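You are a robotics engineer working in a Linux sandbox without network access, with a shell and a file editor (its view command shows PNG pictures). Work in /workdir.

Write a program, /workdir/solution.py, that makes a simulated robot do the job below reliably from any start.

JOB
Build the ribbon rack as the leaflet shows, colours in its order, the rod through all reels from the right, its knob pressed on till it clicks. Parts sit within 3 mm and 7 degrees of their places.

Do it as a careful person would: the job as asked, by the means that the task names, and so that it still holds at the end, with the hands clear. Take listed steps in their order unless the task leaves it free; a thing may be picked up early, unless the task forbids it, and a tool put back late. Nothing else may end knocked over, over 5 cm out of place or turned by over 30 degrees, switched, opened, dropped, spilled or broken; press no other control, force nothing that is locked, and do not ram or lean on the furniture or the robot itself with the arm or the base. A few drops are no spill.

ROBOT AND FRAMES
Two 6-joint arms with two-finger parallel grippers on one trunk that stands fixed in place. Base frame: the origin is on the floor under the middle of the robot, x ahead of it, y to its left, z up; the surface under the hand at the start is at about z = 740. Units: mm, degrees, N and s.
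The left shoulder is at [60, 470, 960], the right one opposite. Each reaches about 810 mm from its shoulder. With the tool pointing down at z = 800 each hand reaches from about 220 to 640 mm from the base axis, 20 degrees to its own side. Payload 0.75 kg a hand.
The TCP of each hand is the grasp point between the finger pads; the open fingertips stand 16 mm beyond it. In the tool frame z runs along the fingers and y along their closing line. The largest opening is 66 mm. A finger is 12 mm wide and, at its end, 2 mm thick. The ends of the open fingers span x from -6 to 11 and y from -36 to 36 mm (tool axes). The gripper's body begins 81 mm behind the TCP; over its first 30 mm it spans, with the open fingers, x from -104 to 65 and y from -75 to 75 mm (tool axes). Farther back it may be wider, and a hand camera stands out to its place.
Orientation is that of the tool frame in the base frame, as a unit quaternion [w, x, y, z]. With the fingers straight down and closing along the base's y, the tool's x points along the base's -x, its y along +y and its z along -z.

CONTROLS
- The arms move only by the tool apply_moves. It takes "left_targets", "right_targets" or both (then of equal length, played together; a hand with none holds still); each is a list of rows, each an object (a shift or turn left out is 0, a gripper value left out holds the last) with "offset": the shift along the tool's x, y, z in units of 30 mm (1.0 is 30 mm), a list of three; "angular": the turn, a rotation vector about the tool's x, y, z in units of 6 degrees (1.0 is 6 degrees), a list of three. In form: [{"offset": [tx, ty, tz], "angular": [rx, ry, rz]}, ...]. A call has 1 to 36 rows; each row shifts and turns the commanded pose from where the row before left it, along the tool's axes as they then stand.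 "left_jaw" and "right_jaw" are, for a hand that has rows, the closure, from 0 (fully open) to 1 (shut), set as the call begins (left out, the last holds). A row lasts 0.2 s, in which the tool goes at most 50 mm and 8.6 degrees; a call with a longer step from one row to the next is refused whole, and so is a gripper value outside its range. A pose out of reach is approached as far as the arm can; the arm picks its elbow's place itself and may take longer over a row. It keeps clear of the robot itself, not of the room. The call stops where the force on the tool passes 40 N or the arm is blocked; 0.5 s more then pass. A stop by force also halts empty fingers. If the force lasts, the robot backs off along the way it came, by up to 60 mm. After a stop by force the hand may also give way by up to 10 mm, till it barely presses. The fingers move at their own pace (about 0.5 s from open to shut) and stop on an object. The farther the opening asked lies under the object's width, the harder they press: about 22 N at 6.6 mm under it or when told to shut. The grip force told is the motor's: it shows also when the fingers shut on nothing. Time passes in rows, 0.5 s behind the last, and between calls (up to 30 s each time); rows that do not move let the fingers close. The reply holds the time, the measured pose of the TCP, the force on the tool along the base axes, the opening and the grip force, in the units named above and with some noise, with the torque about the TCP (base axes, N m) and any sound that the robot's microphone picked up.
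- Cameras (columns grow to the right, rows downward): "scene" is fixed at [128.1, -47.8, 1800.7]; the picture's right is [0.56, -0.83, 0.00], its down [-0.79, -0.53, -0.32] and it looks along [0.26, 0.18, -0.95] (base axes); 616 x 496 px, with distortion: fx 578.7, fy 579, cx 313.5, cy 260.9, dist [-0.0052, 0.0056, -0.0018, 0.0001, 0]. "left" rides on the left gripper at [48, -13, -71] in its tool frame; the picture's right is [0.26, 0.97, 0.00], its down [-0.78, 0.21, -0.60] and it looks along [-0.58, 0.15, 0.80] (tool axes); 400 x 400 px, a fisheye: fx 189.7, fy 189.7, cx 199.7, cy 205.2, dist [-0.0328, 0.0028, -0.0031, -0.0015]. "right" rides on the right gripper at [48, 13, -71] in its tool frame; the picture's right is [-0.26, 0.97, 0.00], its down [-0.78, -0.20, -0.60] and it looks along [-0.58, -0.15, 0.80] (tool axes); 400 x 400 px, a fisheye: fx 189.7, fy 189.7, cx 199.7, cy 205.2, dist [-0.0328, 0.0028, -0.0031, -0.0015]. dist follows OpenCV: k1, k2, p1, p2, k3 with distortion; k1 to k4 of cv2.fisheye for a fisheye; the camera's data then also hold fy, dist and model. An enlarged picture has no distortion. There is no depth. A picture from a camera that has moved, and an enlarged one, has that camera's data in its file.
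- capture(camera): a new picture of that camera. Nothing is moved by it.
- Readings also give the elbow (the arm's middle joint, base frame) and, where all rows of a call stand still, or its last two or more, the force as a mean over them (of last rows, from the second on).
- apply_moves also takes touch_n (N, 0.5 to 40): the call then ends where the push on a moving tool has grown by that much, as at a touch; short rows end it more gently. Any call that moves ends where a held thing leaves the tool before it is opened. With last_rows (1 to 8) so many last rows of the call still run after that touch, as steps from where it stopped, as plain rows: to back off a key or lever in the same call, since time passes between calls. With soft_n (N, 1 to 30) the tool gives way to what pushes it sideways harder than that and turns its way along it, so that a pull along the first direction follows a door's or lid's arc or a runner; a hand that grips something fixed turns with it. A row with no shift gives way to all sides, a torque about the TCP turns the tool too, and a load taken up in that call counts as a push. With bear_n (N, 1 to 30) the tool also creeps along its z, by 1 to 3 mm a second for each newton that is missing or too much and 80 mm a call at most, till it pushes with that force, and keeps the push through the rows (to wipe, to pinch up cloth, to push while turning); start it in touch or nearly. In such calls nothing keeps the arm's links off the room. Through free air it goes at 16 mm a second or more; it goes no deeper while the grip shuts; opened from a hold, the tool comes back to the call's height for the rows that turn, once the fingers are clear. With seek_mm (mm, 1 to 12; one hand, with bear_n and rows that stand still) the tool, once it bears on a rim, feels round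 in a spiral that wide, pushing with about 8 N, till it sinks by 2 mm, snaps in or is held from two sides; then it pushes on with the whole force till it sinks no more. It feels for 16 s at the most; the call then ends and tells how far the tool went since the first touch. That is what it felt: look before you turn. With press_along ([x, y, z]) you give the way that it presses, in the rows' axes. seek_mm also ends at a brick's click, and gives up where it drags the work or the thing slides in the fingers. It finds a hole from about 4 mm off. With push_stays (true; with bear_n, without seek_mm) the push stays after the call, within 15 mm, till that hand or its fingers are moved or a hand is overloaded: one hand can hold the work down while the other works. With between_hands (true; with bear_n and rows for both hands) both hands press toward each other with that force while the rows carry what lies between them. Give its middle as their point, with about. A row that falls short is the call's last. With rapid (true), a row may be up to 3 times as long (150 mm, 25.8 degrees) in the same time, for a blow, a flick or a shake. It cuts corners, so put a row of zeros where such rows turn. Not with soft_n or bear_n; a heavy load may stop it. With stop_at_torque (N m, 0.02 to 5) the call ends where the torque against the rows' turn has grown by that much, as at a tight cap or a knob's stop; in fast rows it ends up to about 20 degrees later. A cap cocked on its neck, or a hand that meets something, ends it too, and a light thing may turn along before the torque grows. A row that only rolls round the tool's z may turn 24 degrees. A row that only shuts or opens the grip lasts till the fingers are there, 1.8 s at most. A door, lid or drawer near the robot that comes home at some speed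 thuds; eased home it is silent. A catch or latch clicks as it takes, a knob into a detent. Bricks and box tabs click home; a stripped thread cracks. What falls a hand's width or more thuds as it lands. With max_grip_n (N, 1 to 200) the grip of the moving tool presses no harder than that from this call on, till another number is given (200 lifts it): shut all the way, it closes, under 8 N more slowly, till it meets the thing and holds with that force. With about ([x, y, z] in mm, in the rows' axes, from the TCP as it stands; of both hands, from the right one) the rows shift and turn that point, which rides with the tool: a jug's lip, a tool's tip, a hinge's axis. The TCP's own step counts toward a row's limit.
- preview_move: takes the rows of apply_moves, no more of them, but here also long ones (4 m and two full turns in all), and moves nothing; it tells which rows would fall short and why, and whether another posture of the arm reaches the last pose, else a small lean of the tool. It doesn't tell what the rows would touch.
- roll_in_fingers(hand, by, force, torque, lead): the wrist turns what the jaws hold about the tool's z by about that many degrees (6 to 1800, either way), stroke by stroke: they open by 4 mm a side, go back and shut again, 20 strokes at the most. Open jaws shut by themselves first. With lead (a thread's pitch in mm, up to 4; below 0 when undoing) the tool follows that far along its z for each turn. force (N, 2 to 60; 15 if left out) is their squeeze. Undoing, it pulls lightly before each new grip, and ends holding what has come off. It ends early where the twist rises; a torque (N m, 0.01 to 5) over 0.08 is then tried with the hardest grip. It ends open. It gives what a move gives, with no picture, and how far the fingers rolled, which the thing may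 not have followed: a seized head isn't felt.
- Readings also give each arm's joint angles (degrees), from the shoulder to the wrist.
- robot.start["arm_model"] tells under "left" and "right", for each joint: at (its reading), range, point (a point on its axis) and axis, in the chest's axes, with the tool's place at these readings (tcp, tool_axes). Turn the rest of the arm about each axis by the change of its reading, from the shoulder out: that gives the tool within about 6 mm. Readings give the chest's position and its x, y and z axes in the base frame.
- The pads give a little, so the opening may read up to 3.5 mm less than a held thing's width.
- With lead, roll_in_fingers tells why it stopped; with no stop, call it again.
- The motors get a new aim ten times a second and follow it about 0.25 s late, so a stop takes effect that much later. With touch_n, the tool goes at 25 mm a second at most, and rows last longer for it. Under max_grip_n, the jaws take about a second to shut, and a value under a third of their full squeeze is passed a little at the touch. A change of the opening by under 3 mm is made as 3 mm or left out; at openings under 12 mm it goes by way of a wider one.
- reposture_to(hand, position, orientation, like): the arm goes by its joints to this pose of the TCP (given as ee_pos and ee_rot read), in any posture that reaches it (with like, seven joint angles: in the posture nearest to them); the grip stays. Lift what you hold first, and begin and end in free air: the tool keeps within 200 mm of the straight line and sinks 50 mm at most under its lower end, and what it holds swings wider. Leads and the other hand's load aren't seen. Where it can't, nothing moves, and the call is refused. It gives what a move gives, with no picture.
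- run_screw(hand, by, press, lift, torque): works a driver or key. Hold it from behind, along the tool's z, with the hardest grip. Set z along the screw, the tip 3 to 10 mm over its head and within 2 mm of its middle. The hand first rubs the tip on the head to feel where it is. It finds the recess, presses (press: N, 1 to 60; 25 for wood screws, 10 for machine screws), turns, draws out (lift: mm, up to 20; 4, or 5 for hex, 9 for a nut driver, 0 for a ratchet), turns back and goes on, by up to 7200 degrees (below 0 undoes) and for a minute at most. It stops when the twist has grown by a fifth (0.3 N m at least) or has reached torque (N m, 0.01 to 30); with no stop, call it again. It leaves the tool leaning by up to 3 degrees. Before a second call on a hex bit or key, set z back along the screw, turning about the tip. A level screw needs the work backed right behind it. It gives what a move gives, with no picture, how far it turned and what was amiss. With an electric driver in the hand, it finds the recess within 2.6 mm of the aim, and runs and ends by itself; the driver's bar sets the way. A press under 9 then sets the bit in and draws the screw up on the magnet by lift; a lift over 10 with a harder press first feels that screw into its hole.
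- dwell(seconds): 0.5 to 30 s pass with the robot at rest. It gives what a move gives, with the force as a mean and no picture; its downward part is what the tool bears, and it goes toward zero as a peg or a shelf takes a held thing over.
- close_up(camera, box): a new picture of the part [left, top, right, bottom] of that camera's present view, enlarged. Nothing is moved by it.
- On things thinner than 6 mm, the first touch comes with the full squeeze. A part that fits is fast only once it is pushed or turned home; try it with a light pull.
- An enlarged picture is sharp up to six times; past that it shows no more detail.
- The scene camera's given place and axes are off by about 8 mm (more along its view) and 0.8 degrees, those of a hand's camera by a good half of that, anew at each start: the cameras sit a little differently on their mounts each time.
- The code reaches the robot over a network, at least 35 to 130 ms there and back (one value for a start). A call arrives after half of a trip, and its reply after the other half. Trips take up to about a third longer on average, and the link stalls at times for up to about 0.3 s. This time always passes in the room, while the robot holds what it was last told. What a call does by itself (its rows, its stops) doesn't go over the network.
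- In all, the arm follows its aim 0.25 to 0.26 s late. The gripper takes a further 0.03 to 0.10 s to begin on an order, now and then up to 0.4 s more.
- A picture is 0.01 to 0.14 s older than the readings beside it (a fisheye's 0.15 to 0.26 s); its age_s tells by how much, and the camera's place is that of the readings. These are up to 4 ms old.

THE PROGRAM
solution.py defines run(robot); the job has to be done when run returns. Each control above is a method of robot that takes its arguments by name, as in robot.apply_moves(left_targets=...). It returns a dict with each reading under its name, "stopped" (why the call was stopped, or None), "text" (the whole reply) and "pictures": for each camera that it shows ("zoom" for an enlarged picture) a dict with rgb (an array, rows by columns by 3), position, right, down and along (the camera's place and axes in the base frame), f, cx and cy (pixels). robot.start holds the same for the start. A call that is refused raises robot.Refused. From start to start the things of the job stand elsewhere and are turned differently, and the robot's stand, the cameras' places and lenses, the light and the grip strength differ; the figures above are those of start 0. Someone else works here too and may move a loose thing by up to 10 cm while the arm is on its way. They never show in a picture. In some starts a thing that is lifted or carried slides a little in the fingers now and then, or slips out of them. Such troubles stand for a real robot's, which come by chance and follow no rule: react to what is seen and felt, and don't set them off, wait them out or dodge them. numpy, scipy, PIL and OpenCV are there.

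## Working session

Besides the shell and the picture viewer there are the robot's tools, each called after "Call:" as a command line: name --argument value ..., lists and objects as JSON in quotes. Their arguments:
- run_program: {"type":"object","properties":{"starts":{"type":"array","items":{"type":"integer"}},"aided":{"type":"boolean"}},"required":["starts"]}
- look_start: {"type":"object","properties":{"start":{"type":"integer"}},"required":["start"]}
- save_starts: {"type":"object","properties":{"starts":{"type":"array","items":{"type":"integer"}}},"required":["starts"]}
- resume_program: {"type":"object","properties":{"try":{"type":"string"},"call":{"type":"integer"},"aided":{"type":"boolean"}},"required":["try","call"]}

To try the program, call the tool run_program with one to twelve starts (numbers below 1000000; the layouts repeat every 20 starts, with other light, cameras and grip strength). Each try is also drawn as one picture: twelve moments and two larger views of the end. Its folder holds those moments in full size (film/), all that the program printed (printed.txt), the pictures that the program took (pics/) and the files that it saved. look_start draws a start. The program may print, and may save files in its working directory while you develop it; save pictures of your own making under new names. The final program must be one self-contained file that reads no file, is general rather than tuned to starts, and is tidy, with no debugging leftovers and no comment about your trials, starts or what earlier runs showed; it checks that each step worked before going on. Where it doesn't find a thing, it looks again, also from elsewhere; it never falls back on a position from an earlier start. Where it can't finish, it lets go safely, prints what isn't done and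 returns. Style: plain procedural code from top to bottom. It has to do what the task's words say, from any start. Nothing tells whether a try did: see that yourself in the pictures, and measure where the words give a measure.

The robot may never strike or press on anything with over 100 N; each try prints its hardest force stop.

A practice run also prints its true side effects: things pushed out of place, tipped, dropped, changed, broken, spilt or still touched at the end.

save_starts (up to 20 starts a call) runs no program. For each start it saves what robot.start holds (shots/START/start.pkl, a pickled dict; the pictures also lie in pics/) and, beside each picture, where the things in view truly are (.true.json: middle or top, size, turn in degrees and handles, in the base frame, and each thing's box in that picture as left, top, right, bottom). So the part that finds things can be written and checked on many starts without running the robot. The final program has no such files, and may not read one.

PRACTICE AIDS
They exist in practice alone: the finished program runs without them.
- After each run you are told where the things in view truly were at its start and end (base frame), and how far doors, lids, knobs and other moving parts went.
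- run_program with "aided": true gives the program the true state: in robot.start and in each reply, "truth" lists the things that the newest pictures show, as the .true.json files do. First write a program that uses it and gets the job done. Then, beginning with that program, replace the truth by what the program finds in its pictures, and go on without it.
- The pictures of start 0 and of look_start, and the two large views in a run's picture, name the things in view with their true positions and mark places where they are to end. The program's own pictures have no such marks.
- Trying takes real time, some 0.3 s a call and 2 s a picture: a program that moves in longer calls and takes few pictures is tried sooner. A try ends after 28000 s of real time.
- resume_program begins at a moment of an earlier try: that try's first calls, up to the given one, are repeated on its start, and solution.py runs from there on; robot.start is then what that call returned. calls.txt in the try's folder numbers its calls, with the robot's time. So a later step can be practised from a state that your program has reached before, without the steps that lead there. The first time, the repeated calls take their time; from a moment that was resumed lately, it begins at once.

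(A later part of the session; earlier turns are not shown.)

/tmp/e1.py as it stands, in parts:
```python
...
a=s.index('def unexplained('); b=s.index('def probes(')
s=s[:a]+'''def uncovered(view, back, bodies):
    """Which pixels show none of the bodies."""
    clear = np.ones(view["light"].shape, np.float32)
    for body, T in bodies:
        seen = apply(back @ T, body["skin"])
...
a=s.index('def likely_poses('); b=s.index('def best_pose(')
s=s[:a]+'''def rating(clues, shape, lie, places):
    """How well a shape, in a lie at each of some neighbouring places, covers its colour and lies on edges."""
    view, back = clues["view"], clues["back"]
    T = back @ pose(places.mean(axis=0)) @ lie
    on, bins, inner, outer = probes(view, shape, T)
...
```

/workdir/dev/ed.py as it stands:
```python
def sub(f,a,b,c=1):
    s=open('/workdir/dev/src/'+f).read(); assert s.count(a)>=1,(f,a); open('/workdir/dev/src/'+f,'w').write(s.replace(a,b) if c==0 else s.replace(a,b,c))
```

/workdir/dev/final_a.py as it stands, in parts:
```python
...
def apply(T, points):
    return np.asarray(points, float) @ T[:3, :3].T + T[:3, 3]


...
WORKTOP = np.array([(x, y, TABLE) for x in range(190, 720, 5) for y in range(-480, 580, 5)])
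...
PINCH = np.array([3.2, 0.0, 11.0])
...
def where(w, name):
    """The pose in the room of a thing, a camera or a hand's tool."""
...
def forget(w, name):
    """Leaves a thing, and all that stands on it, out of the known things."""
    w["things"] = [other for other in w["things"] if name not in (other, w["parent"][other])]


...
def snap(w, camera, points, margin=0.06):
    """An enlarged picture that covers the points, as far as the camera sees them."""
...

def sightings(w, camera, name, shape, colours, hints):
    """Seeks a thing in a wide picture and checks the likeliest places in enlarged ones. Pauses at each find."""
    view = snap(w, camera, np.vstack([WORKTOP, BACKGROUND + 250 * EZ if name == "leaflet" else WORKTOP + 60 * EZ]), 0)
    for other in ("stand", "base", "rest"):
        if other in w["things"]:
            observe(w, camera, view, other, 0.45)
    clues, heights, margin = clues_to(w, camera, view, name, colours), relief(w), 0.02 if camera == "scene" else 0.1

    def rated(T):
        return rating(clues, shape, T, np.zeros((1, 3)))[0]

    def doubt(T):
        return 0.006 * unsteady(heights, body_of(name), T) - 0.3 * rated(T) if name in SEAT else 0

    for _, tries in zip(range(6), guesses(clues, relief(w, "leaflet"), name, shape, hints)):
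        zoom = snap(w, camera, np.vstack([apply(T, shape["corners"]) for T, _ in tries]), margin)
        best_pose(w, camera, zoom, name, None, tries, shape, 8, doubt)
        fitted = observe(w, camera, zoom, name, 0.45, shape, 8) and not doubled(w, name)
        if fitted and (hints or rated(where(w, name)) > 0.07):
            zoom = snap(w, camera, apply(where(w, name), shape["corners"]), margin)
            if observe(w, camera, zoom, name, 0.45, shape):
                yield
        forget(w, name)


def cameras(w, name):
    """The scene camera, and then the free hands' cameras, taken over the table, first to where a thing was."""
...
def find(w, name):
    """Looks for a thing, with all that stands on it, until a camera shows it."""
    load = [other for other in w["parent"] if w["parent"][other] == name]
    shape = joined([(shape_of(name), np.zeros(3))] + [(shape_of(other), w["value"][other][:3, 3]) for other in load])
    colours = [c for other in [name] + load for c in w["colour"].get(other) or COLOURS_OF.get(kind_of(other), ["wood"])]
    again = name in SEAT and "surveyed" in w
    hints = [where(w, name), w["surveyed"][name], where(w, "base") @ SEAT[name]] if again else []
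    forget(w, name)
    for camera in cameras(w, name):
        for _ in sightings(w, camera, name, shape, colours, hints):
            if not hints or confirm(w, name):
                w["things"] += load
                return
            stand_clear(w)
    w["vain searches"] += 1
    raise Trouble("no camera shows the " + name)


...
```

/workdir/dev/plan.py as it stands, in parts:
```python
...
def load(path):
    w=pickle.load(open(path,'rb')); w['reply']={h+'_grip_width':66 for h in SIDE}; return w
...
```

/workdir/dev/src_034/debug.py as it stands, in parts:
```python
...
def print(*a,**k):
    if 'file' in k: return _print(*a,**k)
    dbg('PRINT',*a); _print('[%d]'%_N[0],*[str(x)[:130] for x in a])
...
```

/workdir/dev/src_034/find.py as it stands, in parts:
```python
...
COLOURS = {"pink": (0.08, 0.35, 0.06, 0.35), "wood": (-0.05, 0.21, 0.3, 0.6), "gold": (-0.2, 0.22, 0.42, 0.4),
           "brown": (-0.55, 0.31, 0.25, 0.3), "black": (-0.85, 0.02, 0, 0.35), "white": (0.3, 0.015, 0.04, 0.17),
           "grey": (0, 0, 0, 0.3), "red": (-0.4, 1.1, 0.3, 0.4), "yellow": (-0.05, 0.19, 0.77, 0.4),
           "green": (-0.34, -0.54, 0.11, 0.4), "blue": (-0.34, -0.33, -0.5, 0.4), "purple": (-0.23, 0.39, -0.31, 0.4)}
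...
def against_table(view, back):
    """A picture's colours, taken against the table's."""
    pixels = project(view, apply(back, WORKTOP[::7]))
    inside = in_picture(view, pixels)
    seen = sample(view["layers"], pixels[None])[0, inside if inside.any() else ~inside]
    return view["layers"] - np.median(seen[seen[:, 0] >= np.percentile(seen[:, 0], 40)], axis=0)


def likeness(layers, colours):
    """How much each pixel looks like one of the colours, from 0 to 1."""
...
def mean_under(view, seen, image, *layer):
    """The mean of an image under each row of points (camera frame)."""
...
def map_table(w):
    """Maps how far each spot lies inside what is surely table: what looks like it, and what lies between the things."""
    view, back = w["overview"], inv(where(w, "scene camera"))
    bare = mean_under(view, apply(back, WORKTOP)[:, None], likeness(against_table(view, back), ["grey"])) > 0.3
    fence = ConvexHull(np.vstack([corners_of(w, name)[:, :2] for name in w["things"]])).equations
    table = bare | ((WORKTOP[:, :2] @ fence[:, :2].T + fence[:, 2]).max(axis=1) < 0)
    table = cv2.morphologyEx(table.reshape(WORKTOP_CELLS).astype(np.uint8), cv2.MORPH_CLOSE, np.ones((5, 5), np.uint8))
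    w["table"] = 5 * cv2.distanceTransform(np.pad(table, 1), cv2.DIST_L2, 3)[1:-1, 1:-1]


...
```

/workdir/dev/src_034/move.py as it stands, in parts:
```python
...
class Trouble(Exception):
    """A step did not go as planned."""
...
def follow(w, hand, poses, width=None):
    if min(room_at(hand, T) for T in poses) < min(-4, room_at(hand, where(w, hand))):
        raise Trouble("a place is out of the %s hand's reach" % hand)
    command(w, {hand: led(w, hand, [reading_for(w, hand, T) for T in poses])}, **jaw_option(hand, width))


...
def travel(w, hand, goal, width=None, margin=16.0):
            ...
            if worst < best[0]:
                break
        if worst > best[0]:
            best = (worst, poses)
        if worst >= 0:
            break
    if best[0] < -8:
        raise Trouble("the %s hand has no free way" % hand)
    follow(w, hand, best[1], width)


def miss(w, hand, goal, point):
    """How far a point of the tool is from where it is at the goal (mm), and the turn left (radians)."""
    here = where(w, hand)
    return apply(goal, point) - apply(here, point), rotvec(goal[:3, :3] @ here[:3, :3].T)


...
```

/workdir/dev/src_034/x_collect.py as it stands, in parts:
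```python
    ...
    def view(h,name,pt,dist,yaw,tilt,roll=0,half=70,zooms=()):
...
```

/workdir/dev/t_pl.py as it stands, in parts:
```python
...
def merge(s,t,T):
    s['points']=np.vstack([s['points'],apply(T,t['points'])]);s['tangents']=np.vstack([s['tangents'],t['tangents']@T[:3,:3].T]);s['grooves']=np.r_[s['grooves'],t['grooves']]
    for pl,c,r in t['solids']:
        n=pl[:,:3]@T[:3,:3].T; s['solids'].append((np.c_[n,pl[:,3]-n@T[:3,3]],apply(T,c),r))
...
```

```bash
cd /workdir/dev; cat > texts.py <<'EOF'
import pickle,glob,re,collections
C=collections.Counter(); ex={}
import numpy as np
early=[]
for f in sorted(glob.glob('/workdir/runs/03[134]_start*/calls.pkl')):
    d=pickle.load(open(f,'rb')); t=0
    for i,(n,k,r) in enumerate(d['calls']):
        if isinstance(r,str): continue
        for l in r['text'].split('\n'):
            key=re.sub(r'-?[0-9]+(\.[0-9]+)?','N',l)[:300]; C[key]+=1; ex.setdefault(key,(f[14:26],i,l))
        if n=='apply_moves':
            rows=len(k.get('left_targets') or k.get('right_targets'))
            if r['time']-t<0.2*rows+0.3 and not r['stopped']: early.append((f[14:26],i,rows,round(r['time']-t,1)))
        t=r.get('time',t)
for k,c in C.most_common(60): print(c,ex[k][0],ex[k][1],ex[k][2][:330])
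print(early)
EOF
python3 texts.py; sed -n 1,166p src/find.py | sed -n 1,20p; sed -n 36,52p src/find.py; sed -n 84,166p src/find.py; grep -n "def leaflet_shape" -B8 -A18 src/parts.py; grep -n "def prepare" -A16 src/fit.py
```

```text
11407 031_start132 0 time: 0.8
11407 031_start132 0 left_ee_pos: [393.5, 295.6, 1001.6]
11407 031_start132 0 left_ee_rot: [-0.006, 0.001, 1.0, 0.004]
11407 031_start132 0 left_force: [-0.3, -0.3, 0.0]
11407 031_start132 0 left_wrist_torque: [0.0, -0.04, 0.0]
11407 031_start132 0 left_grip_width: 66.1
11407 031_start132 0 left_grip_force: 0.0
11407 031_start132 0 left_joint angles: [27.6, 4.7, 0.0, 95.4, 0.0, 80.7, 27.5]
11407 031_start132 0 left_elbow: [134.0, 430.8, 1253.9]
11407 031_start132 0 right_ee_pos: [348.0, -55.9, 1002.0]
11407 031_start132 0 right_ee_rot: [-0.004, -0.002, 1.0, -0.007]
11407 031_start132 0 right_force: [-0.8, -1.9, -1.8]
11407 031_start132 0 right_wrist_torque: [0.1, -0.06, -0.01]
11407 031_start132 0 right_grip_width: 66.1
11407 031_start132 0 right_grip_force: 0.0
11407 031_start132 0 right_joint angles: [55.2, 31.7, 0.0, 54.9, 0.0, 94.4, 54.9]
11407 031_start132 0 right_elbow: [179.0, -299.0, 1184.0]
11407 031_start132 0 chest position: [0.1, 0.2, 960.0]
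11407 031_start132 0 chest axes: [[1.0, 0.0, 0.0], [0.0, 1.0, 0.0], [0.0, 0.0, 1.0]]
7599 031_start132 2 left joints allow a turn about the tool's z of: [170.0, -170.0]
7108 031_start132 4 1.00 times; it has an f, cx and cy of its own
3103 031_start132 3 right joints allow a turn about the tool's z of: [170.0, -170.0]
1594 031_start132 45 left_mean force: [-1.12, 1.0, 5.8]
1594 031_start132 45 right_mean force: [-0.15, 0.1, 0.12]
935 031_start133 62 stops so far: 1, the hardest at 40 N
105 031_start132 330 taken
32 031_start132 382 heard: snap
19 031_start133 471 heard: thud
13 031_start134 192 stopped in row 16 (left hand): the held thing left the tool; the commanded pose is now the measured one
6 031_start140 730 stopped in row 5 (right hand): the held thing left the tool; the commanded pose is now the measured one
2 031_start136 53 stopped in row 1 (right hand): the force on the tool passed its limit at 40 N (the readings are from after the stop); the commanded pose is now the measured one
1 031_start133 62 stopped in row 1 (left hand): the force on the tool passed its limit at 40 N (the readings are from after the stop); the commanded pose is now the measured one
1 031_start140 828 stopped in row 5 (left hand): the arm was blocked; the commanded pose is now the measured one
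[]


# ---------------------------------------------------------------- finding things
# A colour is its brightness and its two colour differences, each against the table's, and how far
# its brightness may stray.

COLOURS = {"pink": (0.08, 0.35, 0.06, 0.35), "wood": (-0.05, 0.21, 0.3, 0.6), "gold": (-0.2, 0.22, 0.42, 0.4),
           "brown": (-0.55, 0.31, 0.25, 0.3), "black": (-0.85, 0.02, 0, 0.35), "white": (0.3, 0.015, 0.04, 0.17),
           "grey": (0, 0, 0, 0.3), "red": (-0.4, 1.1, 0.3, 0.4), "yellow": (-0.05, 0.19, 0.77, 0.4),
           "green": (-0.34, -0.54, 0.11, 0.4), "blue": (-0.34, -0.33, -0.5, 0.4), "purple": (-0.23, 0.39, -0.31, 0.4)}
RIBBONS = ["red", "yellow", "green", "blue", "purple"]
COLOURS_OF = {"leaflet": ["white"], "base": ["pink"], "knob": ["black"], "bar": ["brown"], "rod": ["gold"],
              "reel": RIBBONS}
BACKGROUND = np.array([(x, y, TABLE) for x in range(550, 900, 10) for y in range(-300, 400, 10)])
STABLE = {"end": [shift(), turn(EY, 90), turn(EY, -90), turn(EX, 90), turn(EX, -90), turn(EX, 180)],
          "divider": [shift(), turn(EY, 90), turn(EX, 90)], "reel": [shift(), turn(EY, 90)],
          "knob": [turn(EY, 90), turn(EY, -90), shift()], "rod": [turn(EY, -2.6)]}
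HALF_TURNS = {"end": (EX, EY, EZ), "divider": (EX,), "knob": (EY,), "rod": (EZ,)}


def against_table(view, back):
    """A picture's colours, taken against the table's."""
    pixels = project(view, apply(back, WORKTOP[::7]))
    inside = in_picture(view, pixels)
    seen = sample(view["layers"], pixels[None])[0, inside if inside.any() else ~inside]
    return view["layers"] - np.median(seen[seen[:, 0] >= np.percentile(seen[:, 0], 40)], axis=0)


def likeness(layers, colours):
    """How much each pixel looks like one of the colours, from 0 to 1."""
    misfits = []
    for light, a, b, stray in (COLOURS[colour] for colour in colours):
        hue = 0.06 + 0.25 * np.hypot(a, b)
        misfits.append(np.sum(((layers - [light, a, b]) / [stray, hue, hue]) ** 2, axis=-1))
    return cv2.GaussianBlur((1 / (1 + np.min(misfits, axis=0) ** 2)).astype(np.float32), (0, 0), 1)


def unknown_edges(w, camera, view):
    """The edges in a picture that no known thing accounts for."""
    back, known = inv(where(w, camera + " camera")), np.zeros((8,) + view["light"].shape, np.uint8)
    for name in w["things"]:
        T = back @ where(w, name)
        points, tangents, _ = visible_edges(view, shape_of(name), T, screens(w, camera, name))
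        pixels, normals, _ = linearise(view, T, points, tangents)
        for k in (-1, 0, 1):
            known[(direction_bins(normals) + k) % 8, *np.rint(pixels[:, ::-1].T).astype(int)] = 1
    return edge_maps(view, 5, [1 - cv2.dilate(layer, np.ones((5, 5), np.uint8)) for layer in known])


def cut_like(old, view):
    """An older picture of a fixed camera, cut like a new one."""
    scale = view["f"] / old["f"]
    M = np.array([[scale, 0, view["cx"] - scale * old["cx"]], [0, scale, view["cy"] - scale * old["cy"]]])
    rgb = cv2.warpAffine(old["rgb"], M, view["light"].shape[::-1], borderMode=cv2.BORDER_REPLICATE)
    return prepare(dict(view, rgb=rgb))


def clues_to(w, camera, view, name, colours):
    """Maps of a wide picture: where it has a thing's colours, and edges, that are new or not accounted for."""
    back = inv(where(w, camera + " camera"))
    layers, compared = against_table(view, back), camera == "scene" and "overview" in w
    hands = [load_of(w, hand, where(w, hand))[:len(FINGERS) if hand == camera else None] for hand in SIDE]
    clear = uncovered(view, back, standing(w, ("base", "leaflet")[:1 + compared]) + hands[0] + hands[1])
    shade, edges = likeness(layers, colours), unknown_edges(w, camera, view)
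    if compared:
        old, elsewhere = cut_like(w["overview"], view), uncovered(view, back, [(body_of(name), w["surveyed"][name])])
        change = np.linalg.norm(layers - against_table(old, back), axis=2)
        shade *= 1 - elsewhere * np.clip(1 - change / 0.15, 0, 0.85)
        edges = np.maximum(edges - elsewhere * edge_maps(old, 5), 0)
    elif "table" in w:
        spots = WORKTOP[w["table"].ravel() > 0]
        over = np.vstack([spots, spots[spots[:, 0] > spots[:, 0].min() + 120] + 80 * EZ])
        shade *= 1 - 0.8 * uncovered(view, back, [({"skin": over}, shift())])
    return {"view": view, "back": back, "edges": edges,
            "filling": shade * (0.35 + 0.65 * clear), "around": shade * clear}


def probes(view, shape, T, count=48):
    """Points on the edges that a shape at T shows (with their directions in the picture), just inside
    its outline, and just outside."""
    eye = inv(T)[:3, 3]
    points, tangents, _ = outline(shape, eye)
    some = np.random.default_rng(0).permutation(len(points))[:8 * count]
    some = some[~hidden(points[some], eye, shape["solids"])]
    points, tangents = points[some], tangents[some]
    aside = np.cross(points - eye, tangents)
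    lengths = np.resize([1, -1, 1.7, -1.7, 2.6, -2.6], len(aside))
    aside *= lengths[:, None] / (np.linalg.norm(aside, axis=1, keepdims=True) + 1e-9)
    inner, outer = points + 3.5 * aside, points + 5.5 * aside
    inner = inner[hidden(2 * inner - eye, eye, shape["solids"], 0)]
    outer = outer[~hidden(2 * outer - eye, eye, shape["solids"], 4)]
    normals = linearise(view, T, points[:count], tangents[:count])[1]
    return points[:count], direction_bins(normals), inner[:count], outer[:count]


def mean_under(view, seen, image, *layer):
    """The mean of an image under each row of points (camera frame)."""
    pixels = project(view, seen)
    inside = in_picture(view, pixels, 0)
    columns, rows = np.rint(np.moveaxis(pixels, 2, 0) * inside).astype(int)
    count = np.maximum(inside.sum(axis=1), 0.7 * seen.shape[1] + 1)
    return (image[(*layer, rows, columns)] * inside).sum(axis=1) / count


def rating(clues, shape, lie, places):
    """How well a shape, in a lie at each of some neighbouring places, covers its colour and lies on edges."""
    view, back = clues["view"], clues["back"]
    T = back @ pose(places.mean(axis=0)) @ lie
    on, bins, inner, outer = probes(view, shape, T)
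    on, inner, outer = (apply(back, places)[:, None] + apply(lie, p) @ back[:3, :3].T for p in (on, inner, outer))
    sizes = np.ptp(shape["corners"], axis=0)
    faces = sizes.prod() / sizes
    shown = np.abs(unit(inv(T)[:3, 3] - shape["corners"].mean(axis=0))) @ faces / np.linalg.norm(faces)
    colour = mean_under(view, inner, clues["filling"]) - 0.8 * mean_under(view, outer, clues["around"])
    return np.sqrt(shown) * colour * (0.2 + mean_under(view, on, clues["edges"], bins))


def colour_over(clues, spots, rise, image):
    return mean_under(clues["view"], apply(clues["back"], spots + np.outer(rise, EZ))[:, None], image)

137-        add_box(shape, xs, (-55, 55), (5.4, 16))
138-    return shape
139-
140-
141-def on_leaflet(across, up):
142-    return np.array([across, 0.53 * up, 0.848 * up])
143-
144-
145:def leaflet_shape():
146-    shape = new_shape()
147-    sheet = [on_leaflet(across, up) for across, up in ((-212.5, 0), (212.5, 0), (212.5, 298), (-212.5, 298))]
148-    add_line(shape, sheet, True, 6.0)
149-    add_solid(shape, np.vstack([sheet, sheet + 2 * EY]))
150-    return shape
151-
152-
153-def finger_shape(width):
154-    """Both fingers in the tool's frame, at an opening."""
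155-    shape = new_shape()
156-    for k in (-1, 1):
157-        near, far, outer, near_root, far_root, outer_root = np.array([
158-            [8.45, 0.2, 16.1], [-1.95, 0.2, 16.1], [8.45, 1.1, 16.1],
159-            [18.75, 6.1, -40], [-21.6, 5.5, -40], [18.75, 28.2, -40]]) * [1, k, 1] + [0, k * width / 2, 0]
160-        for edge in ((near, far), (near, near_root), (far, far_root), (outer, outer_root)):
161-            add_line(shape, edge, step=2.0)
162-        add_solid(shape, [near, far, outer, near_root, far_root, outer_root,
163-                          far + outer - near, far_root + outer_root - near_root])
23:def prepare(picture):
24-    """A picture with the slopes of its brightness and of its two colour differences."""
25-    view = {k: picture[k] for k in ("rgb", "f", "cx", "cy", "model", "dist") if k in picture}
26-    rgb = picture["rgb"].astype(np.float32)
27-    logs = np.log(cv2.GaussianBlur(rgb, (0, 0), 0.8) + 0.25 * np.median(rgb) + 4)
28-    red, green, blue = cv2.split(logs)
29-    layers = cv2.merge([(red + green + blue) / 3, 1.3 * (red - green), 0.9 * ((red + green) / 2 - blue)])
30-    view["dx"] = cv2.Sobel(layers, cv2.CV_32F, 1, 0, scale=1 / 8)
31-    view["dy"] = cv2.Sobel(layers, cv2.CV_32F, 0, 1, scale=1 / 8)
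32-    view["light"], view["layers"] = layers[..., 0].copy(), layers
33-    view["grain"] = max(float(np.median(np.linalg.norm(view["dx"], axis=2))), 0.002)
34-    return view
35-
36-
37-def sample(image, pixels):
38-    pixels = pixels.astype(np.float32)
39-    return cv2.remap(image, pixels[..., 0], pixels[..., 1], cv2.INTER_LINEAR, borderMode=cv2.BORDER_REPLICATE)
```

```bash
cd /workdir/dev; cat > expo.py <<'EOF'
import glob,numpy as np,re
from PIL import Image
R={}
for f in glob.glob('/workdir/shots/*/pics/000_scene.png')+glob.glob('/workdir/runs/*/pics/000_scene.png'):
    k=int(re.search(r'(?:shots/|start)(\d+)',f)[1])
    if k in R: continue
    out=[]
    for c in ('scene','left','right'):
        try: a=np.array(Image.open(f.replace('scene',c)).convert('RGB'))
        except Exception: out.append(0); continue
        out.append(int(np.percentile(a.mean(axis=2),75)))
    R[k]=out
print(len(R))
for j,c in enumerate(('scene','left','right')):
    s=sorted(R,key=lambda k:-R[k][j]); print(c,[(k,R[k][j]) for k in s[:9]],'...',[(k,R[k][j]) for k in s[-4:]])
EOF
python3 expo.py; cat ../runs/03[134]_start*/log.txt | grep travel | python3 -c "
import sys,re,numpy as np
v=[np.linalg.norm([float(x) for x in re.search(r'miss \[([^\]]*)\]',l)[1].split()]) for l in sys.stdin]; print(len(v),np.sort(v)[-8:])"; cat lib.py | head -40; cat smoke.py | head -50; python3 -c "
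from PIL import Image; Image.open('/workdir/runs/037_start274/pics/006_zoom.png').resize((1232,992),Image.BICUBIC).save('v.png')"
```

```text
119
scene [(274, 246), (279, 205), (20, 197), (137, 196), (149, 193), (1, 192), (136, 192), (26, 191), (105, 190)] ... [(36, 128), (102, 126), (231, 124), (221, 119)]
left [(61, 205), (111, 198), (143, 195), (271, 195), (106, 190), (136, 188), (49, 187), (15, 186), (132, 186)] ... [(2, 122), (37, 114), (76, 112), (238, 108)]
right [(239, 212), (133, 205), (41, 205), (57, 203), (26, 202), (42, 201), (20, 194), (111, 193), (137, 189)] ... [(25, 133), (38, 132), (11, 126), (3, 125)]
2698 [ 5.30199962  5.47629437  5.90367682  5.97267109  6.61574637  7.21629406
  7.97226442 27.74728455]
import pickle,sys,numpy as np
np.set_printoptions(precision=2,suppress=True,linewidth=200)
def lib(*mods):
    g={}
    for m in mods: exec(compile(open('/workdir/dev/src/%s.py'%m).read(),m+'.py','exec'),g)
    return g
import pickle,runpy,os
os.makedirs('/tmp/sm',exist_ok=True); os.chdir('/tmp/sm')
class R:
    class Refused(Exception): pass
    start=pickle.load(open('/workdir/shots/0/start.pkl','rb'))
    def reposture_to(s,**k): return s.start
    def apply_moves(s,**k): return s.start
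    def close_up(s,**k): print('smoke ok',flush=True); os._exit(0)
runpy.run_path('/workdir/solution.py')['run'](R())
```

View /workdir/dev/v.png

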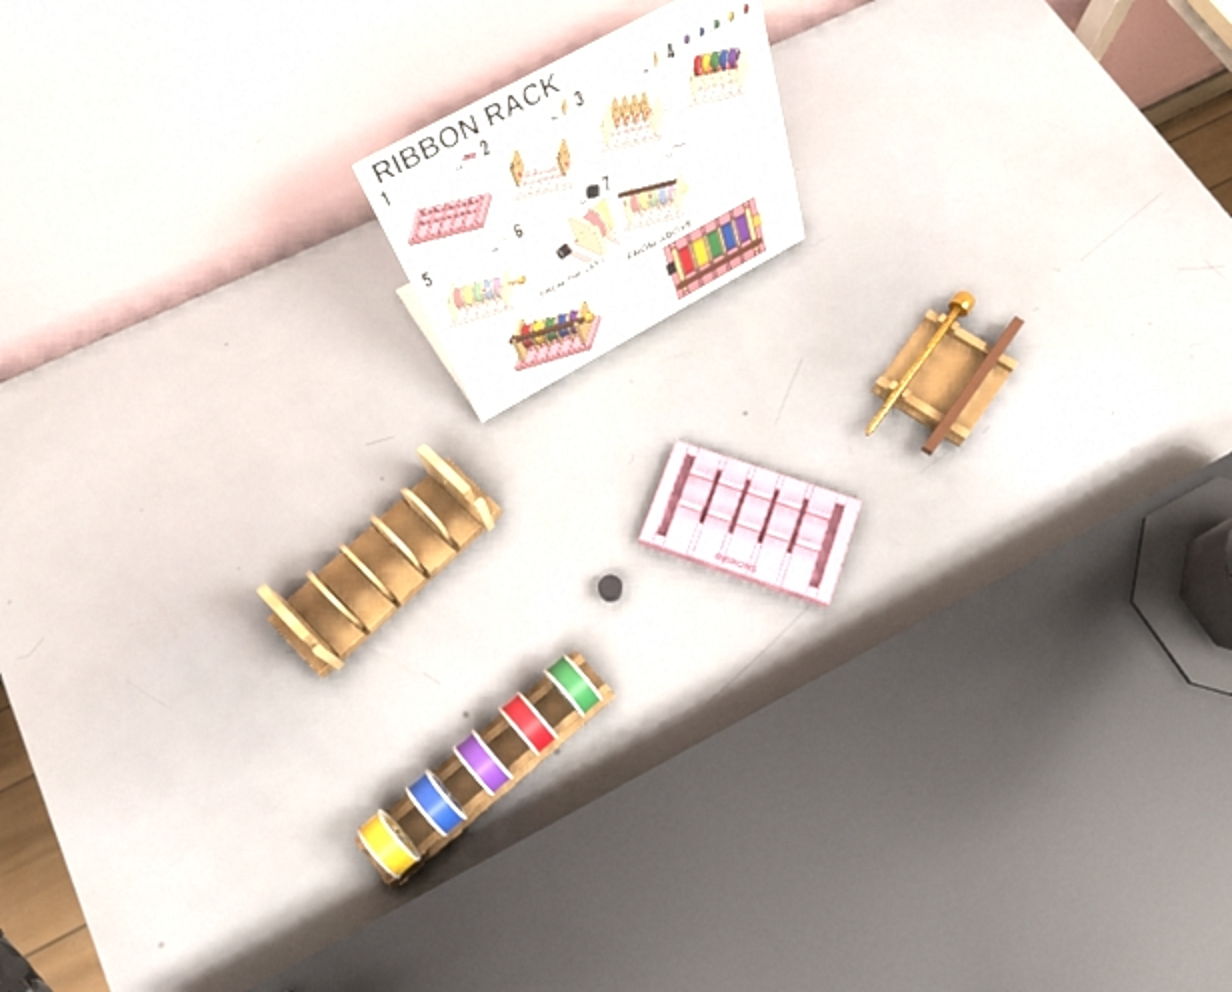

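```bash
cd /workdir/dev; cp -r src src_037; grep -n "against_table\|likeness(" src/*.py | grep -v "^src/x"; python3 - <<'EOF'
from ed import sub
sub('fit.py','''def prepare(picture):''','''TO_LAYERS = np.array([[1 / 3, 1 / 3, 1 / 3], [1.3, -1.3, 0], [0.45, 0.45, -0.9]], np.float32)


def prepare(picture):''')
sub('fit.py','''    logs = np.log(cv2.GaussianBlur(rgb, (0, 0), 0.8) + 0.25 * np.median(rgb) + 4)
    red, green, blue = cv2.split(logs)
    layers = cv2.merge([(red + green + blue) / 3, 1.3 * (red - green), 0.9 * ((red + green) / 2 - blue)])
''','''    haze = 0.25 * float(np.median(rgb)) + 4
    layers = cv2.transform(np.log(cv2.GaussianBlur(rgb, (0, 0), 0.8) + haze), TO_LAYERS)
    view["ceiling"] = np.log(255 + haze)
''')
sub('find.py','''def against_table(view, back):
    """A picture's colours, taken against the table's."""
''','''def table_colour(view, back):
''')
sub('find.py','''    return view["layers"] - np.median(seen[''','''    return np.median(seen[''')
sub('find.py','''def likeness(layers, colours):
    """How much each pixel looks like one of the colours, from 0 to 1."""
    misfits = []
    for light, a, b, stray in (COLOURS[colour] for colour in colours):
        hue = 0.06 + 0.25 * np.hypot(a, b)
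        misfits.append(np.sum(((layers - [light, a, b]) / [stray, hue, hue]) ** 2, axis=-1))
''','''def likeness(view, table, colours):
    """How much each pixel looks like one of the colours, from 0 to 1. In a bright picture they are washed out."""
    misfits = []
    for *colour, stray in (COLOURS[name] for name in colours):
        shown = TO_LAYERS @ np.minimum(np.linalg.solve(TO_LAYERS, table + colour), view["ceiling"])
        light, a, b = shown - table
        hue, kept = 0.06 + 0.25 * np.hypot(a, b), max(light / colour[0], 0.1) if colour[0] > stray else 1
        misfits.append(np.sum(((view["layers"] - shown) / [kept * stray, hue, hue]) ** 2, axis=-1))
''')
sub('find.py','''    layers, compared = against_table(view, back), camera''','''    table, compared = table_colour(view, back), camera''')
sub('find.py','''likeness(layers, colours), unknown''','''likeness(view, table, colours), unknown''')
sub('find.py','''np.linalg.norm(layers - against_table(old, back), axis=2)''','''np.linalg.norm(view["layers"] - table - old["layers"] + table_colour(old, back), axis=2)''')
sub('find.py','''    bare = mean_under(view, apply(back, WORKTOP)[:, None], likeness(against_table(view, back), ["grey"])) > 0.3
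''','''    bare = mean_under(view, apply(back, WORKTOP)[:, None], likeness(view, table_colour(view, back), ["grey"])) > 0.3
''')
sub('move.py','''    follow(w, hand, best[1], width)
''','''    follow(w, hand, best[1], width)
    if np.linalg.norm(miss(w, hand, goal, PINCH)[0]) > 35:
        raise Trouble("the %s hand has stopped short" % hand)
''')
EOF
sed -n 21,34p src/find.py; sed -n '/^def likely_poses/,/^def unsteady/p' src/find.py; grep -n "def forget" -A12 src/belief.py; grep -n "def hang" -A14 src/belief.py; grep -n "def new_world" -A30 src/belief.py; grep -h travel ../runs/03[134]_start*/log.txt | grep -E 'miss \[[^]]*(2[0-9]\.)' | head
```

```text
src/find.py:36:def against_table(view, back):
src/find.py:44:def likeness(layers, colours):
src/find.py:107:    layers, compared = against_table(view, back), camera == "scene" and "overview" in w
src/find.py:110:    shade, edges = likeness(layers, colours), unknown_edges(w, camera, view)
src/find.py:113:        change = np.linalg.norm(layers - against_table(old, back), axis=2)
src/find.py:396:    bare = mean_under(view, apply(back, WORKTOP)[:, None], likeness(against_table(view, back), ["grey"])) > 0.3
def stable_lies(kind, step):
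    """The ways in which a thing can lie on a level surface, with its middle at the origin."""
    yaws = np.arange(-130, -50, step) if kind == "leaflet" else np.arange(0, 360, step)
    return [turn(EZ, yaw) @ lie @ pose(-BODIES[kind]["centre"]) for lie in STABLE.get(kind, [shift()]) for yaw in yaws]


def tumbled_lies(kind):
    """The ways in which a fallen part can lean on other things."""
    most, step = (20, 8) if kind in ("rod", "bar") else (81, 18)
    return [turn(EZ, yaw) @ turn(EY, pitch) @ turn(EX, roll) @ pose(-BODIES[kind]["centre"])
            for pitch in np.arange(-most if kind in ("end", "knob", "rod") else 0, most + 1, step)
            for yaw in np.arange(0, 360, step / np.cos(np.radians(pitch)))
            for roll in (np.arange(0, 360, step) if kind in ("end", "divider") else [0])]

def likely_poses(clues, heights, shape, skin, lies, spots):
    """The poses, each a lie set down over a spot, that rate best, with their ratings."""
    rise = -apply(lies[0], skin)[:, 2].min() + map_at(heights, spots)
    nearby = cv2.dilate(cv2.blur(clues["filling"], (5, 5)), np.ones((9, 9)))
    spots = spots[colour_over(clues, spots, rise, nearby) > 0.12]
    found, tiles = [], (spots[:, :2] - spots[:, :2].min(axis=0, initial=1e3)) // 200 @ [1, 10]
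    for tile in np.unique(tiles):
        for lie in lies:
            places, feet = spots[tiles == tile], apply(lie, skin)
            places[:, 2] += (map_at(heights, places[:, None] + feet) - feet[:, 2]).max(axis=1)
            scores = rating(clues, shape, lie, places)
            found += [(scores[k], pose(places[k]) @ lie) for k in np.argsort(-scores)[:2]]
    return found


def blotches(clues, heights, size, places):
    """The spots round some places, and round the three others that have most of the colour sought."""
    pixels = int(0.8 * size * clues["view"]["f"] / abs(inv(clues["back"])[2, 3] - TABLE))
    strength = colour_over(clues, WORKTOP, heights.ravel() + 10, cv2.blur(clues["filling"], (pixels, pixels)))
    for k in range(len(places) + 3):
        middle = places[k] if k < len(places) else WORKTOP[np.argmax(strength)]
        far = np.linalg.norm((WORKTOP - middle)[:, :2], axis=1)
        strength[far < 1.2 * size] = 0
        yield WORKTOP[far < 0.8 * size]


def unsteady(heights, body, T):
92:def forget(w, name):
93-    """Leaves a thing, and all that stands on it, out of the known things."""
94-    w["things"] = [other for other in w["things"] if name not in (other, w["parent"][other])]
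95-
96-
97-def hang(w, name, parent, value, spread):
98-    believe(w, name, value, spread, parent)
99-    w["things"] = [other for other in w["things"] if other != name] + [name]
100-
101-
102-def leave_at(w, name, T, mm, degrees):
103-    """Notes that a hand has left a thing on the table at the pose T. It shares the hand's level errors."""
104-    A = seen_from(pose(R=T[:3, :3]))
97:def hang(w, name, parent, value, spread):
98-    believe(w, name, value, spread, parent)
99-    w["things"] = [other for other in w["things"] if other != name] + [name]
100-
101-
102-def leave_at(w, name, T, mm, degrees):
103-    """Notes that a hand has left a thing on the table at the pose T. It shares the hand's level errors."""
104-    A = seen_from(pose(R=T[:3, :3]))
105-    derive(w, name, A @ np.diag([1, 1, 0, 0, 0, 1]) @ A.T @ sensitivity(w, None, name))
106-    w["value"][name], w["parent"][name] = T, None
107-    loosen(w, name, upright_spread(T, mm, 0.3, 0.1, degrees))
108-
109-
110-ARM_SLACK = spread_of(1.0, 0.3)
111-JOINT_ERRORS = np.diag(np.radians([0.9, 0.9, 0.9, 3.5, 2.5, 5]) ** 2)
134:def new_world(robot):
135-    start = robot.start
136-    w = {"robot": robot, "rows": {}, "value": {}, "parent": {}, "cov": np.zeros((0, 0)), "things": [],
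137-         "read": {}, "joints": {}, "aim": {}, "mount": {}, "lens": start["pictures"], "calibrated": [], "colour": {},
138-         "lost": [], "vain searches": 0, "clicked": False}
139-    believe(w, "scene camera", camera_pose(start["pictures"]["scene"]), spread_of([4, 4, 8], 0.5))
140-    for hand in SIDE:
141-        believe(w, hand, np.eye(4), ARM_SLACK)
142-        believe(w, hand + " joints", np.zeros(6), JOINT_ERRORS)
143-    take_reply(w, start)
144-    for hand in SIDE:
145-        w["mount"][hand] = inv(w["read"][hand]) @ camera_pose(start["pictures"][hand])
146-        believe(w, hand + " camera", w["mount"][hand], spread_of([3.5, 3.5, 5], 0.4), hand)
147-    return w
148-
149-
150-# ---------------------------------------------------------------- looking
151-
152-def opening(w, hand):
153-    return w["reply"][hand + "_grip_width"]
154-
155-
156-def corners_of(w, name):
157-    return apply(where(w, name), shape_of(name)["corners"])
158-
159-
160-def snap(w, camera, points, margin=0.06):
161-    """An enlarged picture that covers the points, as far as the camera sees them."""
162-    lens = w["lens"][camera]
163-    seen = apply(inv(where(w, camera + " camera")), points)
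164-    slopes = np.clip(seen[:, :2] / np.maximum(seen[:, 2:], 10), -1.1, 1.1)
[823]   travel left at [ 261.9 -104.9  833.1] miss [ -0.06   8.51 -26.41] [2.83 4.23 3.19] room 62 w 44.1 24.5s
```

```bash
cd /workdir/dev; python3 - <<'EOF'
from ed import sub
sub('move.py','PINCH)[0]) > 35:','PINCH)[0]) > 30:')
sub('find.py','''def sightings(w, camera, name, shape, colours, hints):''','''def sightings(w, camera, name, shape, colours, hints, facing):''')
sub('find.py','''        zoom = snap(w, camera, np.vstack([apply(T, shape["corners"]) for T, _ in tries]), margin)
''','''        tries = [(T, spread) for T, spread in tries if T[:3, 0] @ facing >= 0]
        zoom = snap(w, camera, np.vstack([apply(T, shape["corners"]) for T, _ in tries]), margin)
''')
sub('find.py','''    """Looks for a thing, with all that stands on it, until a camera shows it."""''','''    """Looks for a thing, with all that stands on it, until a camera shows it.
    A holder or the rack looks much the same from behind, so it is taken not to have been turned right round."""''')
sub('find.py','''    forget(w, name)
    for camera in cameras(w, name):
        for _ in sightings(w, camera, name, shape, colours, hints):''','''    facing = where(w, name)[:3, 0] if load and "surveyed" in w else np.zeros(3)
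    forget(w, name)
    for camera in cameras(w, name):
        for _ in sightings(w, camera, name, shape, colours, hints, facing):''')
EOF
./b.sh; cat > t_refind.py <<'EOF'
import runpy,json,pickle,sys,numpy as np
from PIL import Image
np.set_printoptions(precision=2,suppress=True,linewidth=200)
def pic(run,n):
    d=json.load(open('/workdir/runs/%s/pics/%s.json'%(run,n))); d={k:np.array(v) if isinstance(v,list) else v for k,v in d.items()}
    d['rgb']=np.array(Image.open('/workdir/runs/%s/pics/%s.png'%(run,n)).convert('RGB')); return d
def world(S,run,seq):
    class R:
        class Refused(Exception): pass
        start=pickle.load(open('/workdir/shots/0/start.pkl','rb'))
        def close_up(s,**k): return {'pictures':{'zoom':pic(run,next(seq))}}
    R.start['pictures']['scene']=pic(run,'000_scene'); w=S['new_world'](R())
    for h in S['SIDE']: w['read'][h]=S['shift'](215,530*S['SIDE'][h],1060)@S['tool_turn'](0,0); w['joints'][h]=S['joints_for'](h,w['read'][h])[0]
    return w
def load(f):
    g={}; exec(compile(open(f).read(),f,'exec'),g); g['stand_clear']=lambda w:None; return g
if __name__=='__main__':
  for f in ('/workdir/dev/final_a.py','/workdir/solution.py'):
    S=load(f); w=world(S,'037_start273',iter(['379_zoom','380_zoom','381_zoom','381_zoom','381_zoom']))
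    S['hang'](w,'base',None,S['flat_pose'](369,97,-84),S['spread_of'](3,1))
    for n in S['SEAT']:
        if n not in ('bar','knob'): S['hang'](w,n,'base',S['SEAT'][n],S['spread_of'](1,1))
    w['colour']={n:[c] for n,c in zip(S['REELS'],S['RIBBONS'])}; w['surveyed']={}
    S['find'](w,'base'); T=S['where'](w,'base'); print(f,T[:3,3],S['yaw_of'](T))
EOF
OMP_NUM_THREADS=1 python3 t_refind.py
```

```text
/workdir/dev/final_a.py [385.12 108.88 739.99] -84.52126829884
/workdir/solution.py [385.12 108.88 739.99] -84.52126858492821
```

```bash
cd /workdir/dev; cat > t_refind2.py <<'EOF'
from t_refind import *
S=load('/workdir/dev/final_a.py'); w=world(S,'037_start273',iter(['379_zoom','380_zoom','381_zoom','381_zoom','381_zoom']+['381_zoom']*9))
L=w['lens']['scene']
for n in ('380_zoom','381_zoom'):
    p=pic('037_start273',n); k=p['f']/L['f']; H,W=p['rgb'].shape[:2]
    print(n,'box',np.array([L['cx']-p['cx']/k,L['cy']-p['cy']/k,L['cx']+(W-p['cx'])/k,L['cy']+(H-p['cy'])/k]))
cu=w['robot'].close_up
def close_up(**k): print(k['box']); return cu(**k)
w['robot'].close_up=close_up
S['hang'](w,'base',None,S['flat_pose'](369,97,-84),S['spread_of'](3,1))
for n in S['SEAT']:
    if n not in ('bar','knob'): S['hang'](w,n,'base',S['SEAT'][n],S['spread_of'](1,1))
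w['colour']={n:[c] for n,c in zip(S['REELS'],S['RIBBONS'])}; w['surveyed']={}
m=S['match']
def match(*a,**k):
    f=m(*a,**k)
    if f: T=S['where'](w,'scene camera')@f['pose']; print('  ',a[3],'m %.2f odd %.1f'%(f['match'],f['odd']),T[:3,3],'%.0f'%S['yaw_of'](T))
    return f
S['match']=match
S['find'](w,'base'); T=S['where'](w,'base')
load_=[n for n in w['parent'] if w['parent'][n]=='base']
shape=S['joined']([(S['shape_of']('base'),np.zeros(3))]+[(S['shape_of'](o),w['value'][o][:3,3]) for o in load_])
for U in (T,T@S['turn'](S['EZ'],180),T@S['shift'](0,20,0)@S['turn'](S['EZ'],180)):
    S['snap'](w,'scene',S['apply'](U,shape['corners']),0.02)
EOF
OMP_NUM_THREADS=1 python3 t_refind2.py
```

```text
380_zoom box [244.98 158.5  415.1  296.58]
381_zoom box [249.   155.49 392.03 271.58]
[26, 0, 616, 464]
[247, 159, 411, 292]
   base m 0.54 odd 0.7 [382.61 107.   733.55] -85
   base m 0.44 odd 0.7 [380.55 106.94 738.12] 95
   base m 0.50 odd 13.0 [404.12 108.71 730.84] 95
   base m 0.55 odd 11.8 [383.42 107.13 732.47] -85
   base m 0.54 odd 12.5 [383.04 106.93 732.53] -85
   base m 0.49 odd 12.9 [404.09 108.65 730.8 ] 95
   base m 0.53 odd 22.9 [382.54 107.46 733.7 ] -84
   base m 0.39 odd 23.1 [382.8  107.59 733.53] 96
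   base m 0.55 odd 11.8 [383.42 107.13 732.47] -85
[250, 169, 393, 283]
   base m 0.53 odd 0.5 [385.31 108.06 739.83] -85
[250, 169, 393, 283]
[249, 166, 393, 282]
[248, 156, 392, 271]
```

```bash
cd /workdir/dev; cat > t_expo.py <<'EOF'
from t_refind import *
import glob,re,os
S={k:load(f) for k,f in (('old','/workdir/dev/final_a.py'),('new','/workdir/solution.py'))}
runs=[os.path.basename(r) for a in sys.argv[1:] for r in sorted(glob.glob('/workdir/runs/'+a))]
for run in runs:
    k=int(run.split('start')[1]); first=sorted(glob.glob('/workdir/runs/%s/pics/*zoom.png'%run))[0]
    tr={t['name']:t['centre'] for t in json.load(open('/workdir/shots/%d/pics/000_scene.true.json'%(k%20)))['things']}
    line=run[-8:]
    for name in ('leaflet','base'):
      for ver,s in S.items():
        w=world(s,run,iter([os.path.basename(first)[:-4]]*3))
        view=s['snap'](w,'scene',s['WORKTOP'],0)
        clues=s['clues_to'](w,'scene',view,name,s['COLOURS_OF'][name]); shape=s['shape_of'](name)
        g=next(s['guesses'](clues,s['relief'](w,'leaflet'),name,shape,[]),None)
        if g is None: line+=' | %s %s none'%(name[0],ver); continue
        T=g[0][0]; line+=' | %s %s %.2f %4.0f %4.0f %4.0f'%(name[0],ver,s['rating'](clues,shape,T,np.zeros((1,3)))[0],*T[:2,3],s['yaw_of'](T))
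    print(line,tr.get('ribbon rack base',[0,0])[:2],flush=True)
EOF
export OMP_NUM_THREADS=1; (python3 t_expo.py 037_start27[1-9] 031_start137 031_start149 031_start136 > /tmp/e1 &  python3 t_expo.py 037_start28* 034_start22[01] 034_start231 033_start21[2-7] > /tmp/e2; wait); cat /tmp/e1 /tmp/e2
```

```text
start271 | l old 0.66  640  -33  -95 | l new 0.66  640  -33  -95 | b old 0.79  455 -260  -91 | b new 0.79  455 -260  -91 [451.0, -273.0]
start272 | l old 0.65  700  -45  -87 | l new 0.65  700  -45  -87 | b old 0.81  520   10  -69 | b new 0.81  520   10  -69 [510.0, 10.0]
start273 | l old 0.75  571   69  -82 | l new 0.75  571   69  -82 | b old 0.74  395  125    0 | b new 0.74  395  125    0 [386.0, 114.0]
start274 | l old none | l new 0.64  600 -145  -87 | b old 0.08  640 -295  -74 | b new 0.21  325 -155 -141 [354.0, -127.0]
start275 | l old 0.66  631   29  -82 | l new 0.66  631   29  -82 | b old 0.75  485   25  -74 | b new 0.75  485   25  -74 [483.0, 27.0]
start276 | l old none | l new none | b old 0.54  475  -50 -113 | b new 0.54  475  -50 -113 [495.0, -59.0]
start277 | l old 0.56  630 -105  -87 | l new 0.56  630 -105  -87 | b old 0.79  515   15  -97 | b new 0.79  515   15  -97 [515.0, 30.0]
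start278 | l old 0.59  720  -75  -87 | l new 0.59  720  -75  -87 | b old 0.79  575  -40  -63 | b new 0.79  575  -40  -63 [569.0, -10.0]
start279 | l old none | l new 0.60  620  107  -95 | b old 0.30  455  -60 -102 | b new 0.72  455  -60 -102 [456.0, -60.0]
start137 | l old 0.59  640  -65  -87 | l new 0.70  640  -65  -87 | b old 0.72  520   50  -97 | b new 0.72  520   50  -97 [515.0, 30.0]
start149 | l old 0.55  601  -97 -100 | l new 0.56  601  -97 -100 | b old 0.78  410  -55  118 | b new 0.78  410  -55  118 [420.0, -39.0]
start136 | l old 0.64  651  -81  -82 | l new 0.64  651  -81  -82 | b old 0.79  480  -55 -113 | b new 0.79  480  -55 -113 [495.0, -59.0]
start280 | l old 0.59  620   17  -95 | l new 0.64  620   17  -95 | b old 0.79  445   25  163 | b new 0.79  445   25  163 [445.0, 25.0]
start281 | l old 0.66  610   17  -95 | l new 0.66  610   17  -95 | b old 0.79  335  -25  168 | b new 0.79  335  -25  168 [331.0, -23.0]
start282 | l old 0.64  641   29  -82 | l new 0.64  641   29  -82 | b old 0.80  395  -15   73 | b new 0.80  395  -15   73 [387.0, -14.0]
start220 | l old 0.67  610    7  -95 | l new 0.70  610    7  -95 | b old 0.73  435   30  163 | b new 0.73  435   30  163 [445.0, 25.0]
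start221 | l old 0.72  611   23 -100 | l new 0.72  611   23 -100 | b old 0.82  340  -20  168 | b new 0.82  340  -20  168 [331.0, -23.0]
start231 | l old 0.83  620  -23  -95 | l new 0.83  620  -23  -95 | b old 0.77  445 -255  -85 | b new 0.77  445 -255  -85 [451.0, -273.0]
start212 | l old 0.65  690  -25  -87 | l new 0.65  690  -25  -87 | b old 0.80  510   30  -69 | b new 0.80  510   30  -69 [510.0, 10.0]
start213 | l old 0.54  542   43  -78 | l new 0.54  542   43  -78 | b old 0.75  380  105    0 | b new 0.75  380  105    0 [386.0, 114.0]
start214 | l old 0.70  610 -125  -87 | l new 0.70  610 -125  -87 | b old 0.66  355 -115 -141 | b new 0.66  355 -115 -141 [354.0, -127.0]
start215 | l old 0.65  631   29  -82 | l new 0.65  631   29  -82 | b old 0.79  485   25  -74 | b new 0.79  485   25  -74 [483.0, 27.0]
start216 | l old 0.69  671  -61  -82 | l new 0.69  671  -61  -82 | b old 0.80  505  -40 -113 | b new 0.80  505  -40 -113 [495.0, -59.0]
start217 | l old 0.68  640  -85  -87 | l new 0.68  640  -85  -87 | b old 0.77  520   30  -97 | b new 0.77  520   30  -97 [515.0, 30.0]
```

```bash
cd /workdir/dev; cat > t_expo2.py <<'EOF'
from t_refind import *
import glob,os,cv2
s=load('/workdir/solution.py'); ims=[]
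for run in sys.argv[1:]:
    first=sorted(glob.glob('/workdir/runs/%s/pics/*zoom.png'%run))[0]
    w=world(s,run,iter([os.path.basename(first)[:-4]]*3)); view=s['snap'](w,'scene',s['WORKTOP'],0)
    clues=s['clues_to'](w,'scene',view,'leaflet',['white']); t=s['table_colour'](view,clues['back'])
    ims.append(np.hstack([view['rgb'],np.repeat((255*clues['filling'])[...,None],3,2).astype(np.uint8)]))
    print(run,'table',t,'ceiling',view['ceiling'],np.median(view['rgb']))
Image.fromarray(np.vstack(ims)).save('v.png')
EOF
python3 t_expo2.py 037_start276 037_start274
```

```text
037_start276 table [5.24 0.03 0.03] ceiling 5.66988092298052 124.0
037_start274 table [5.73 0.04 0.03] ceiling 5.75890177387728 232.0
```

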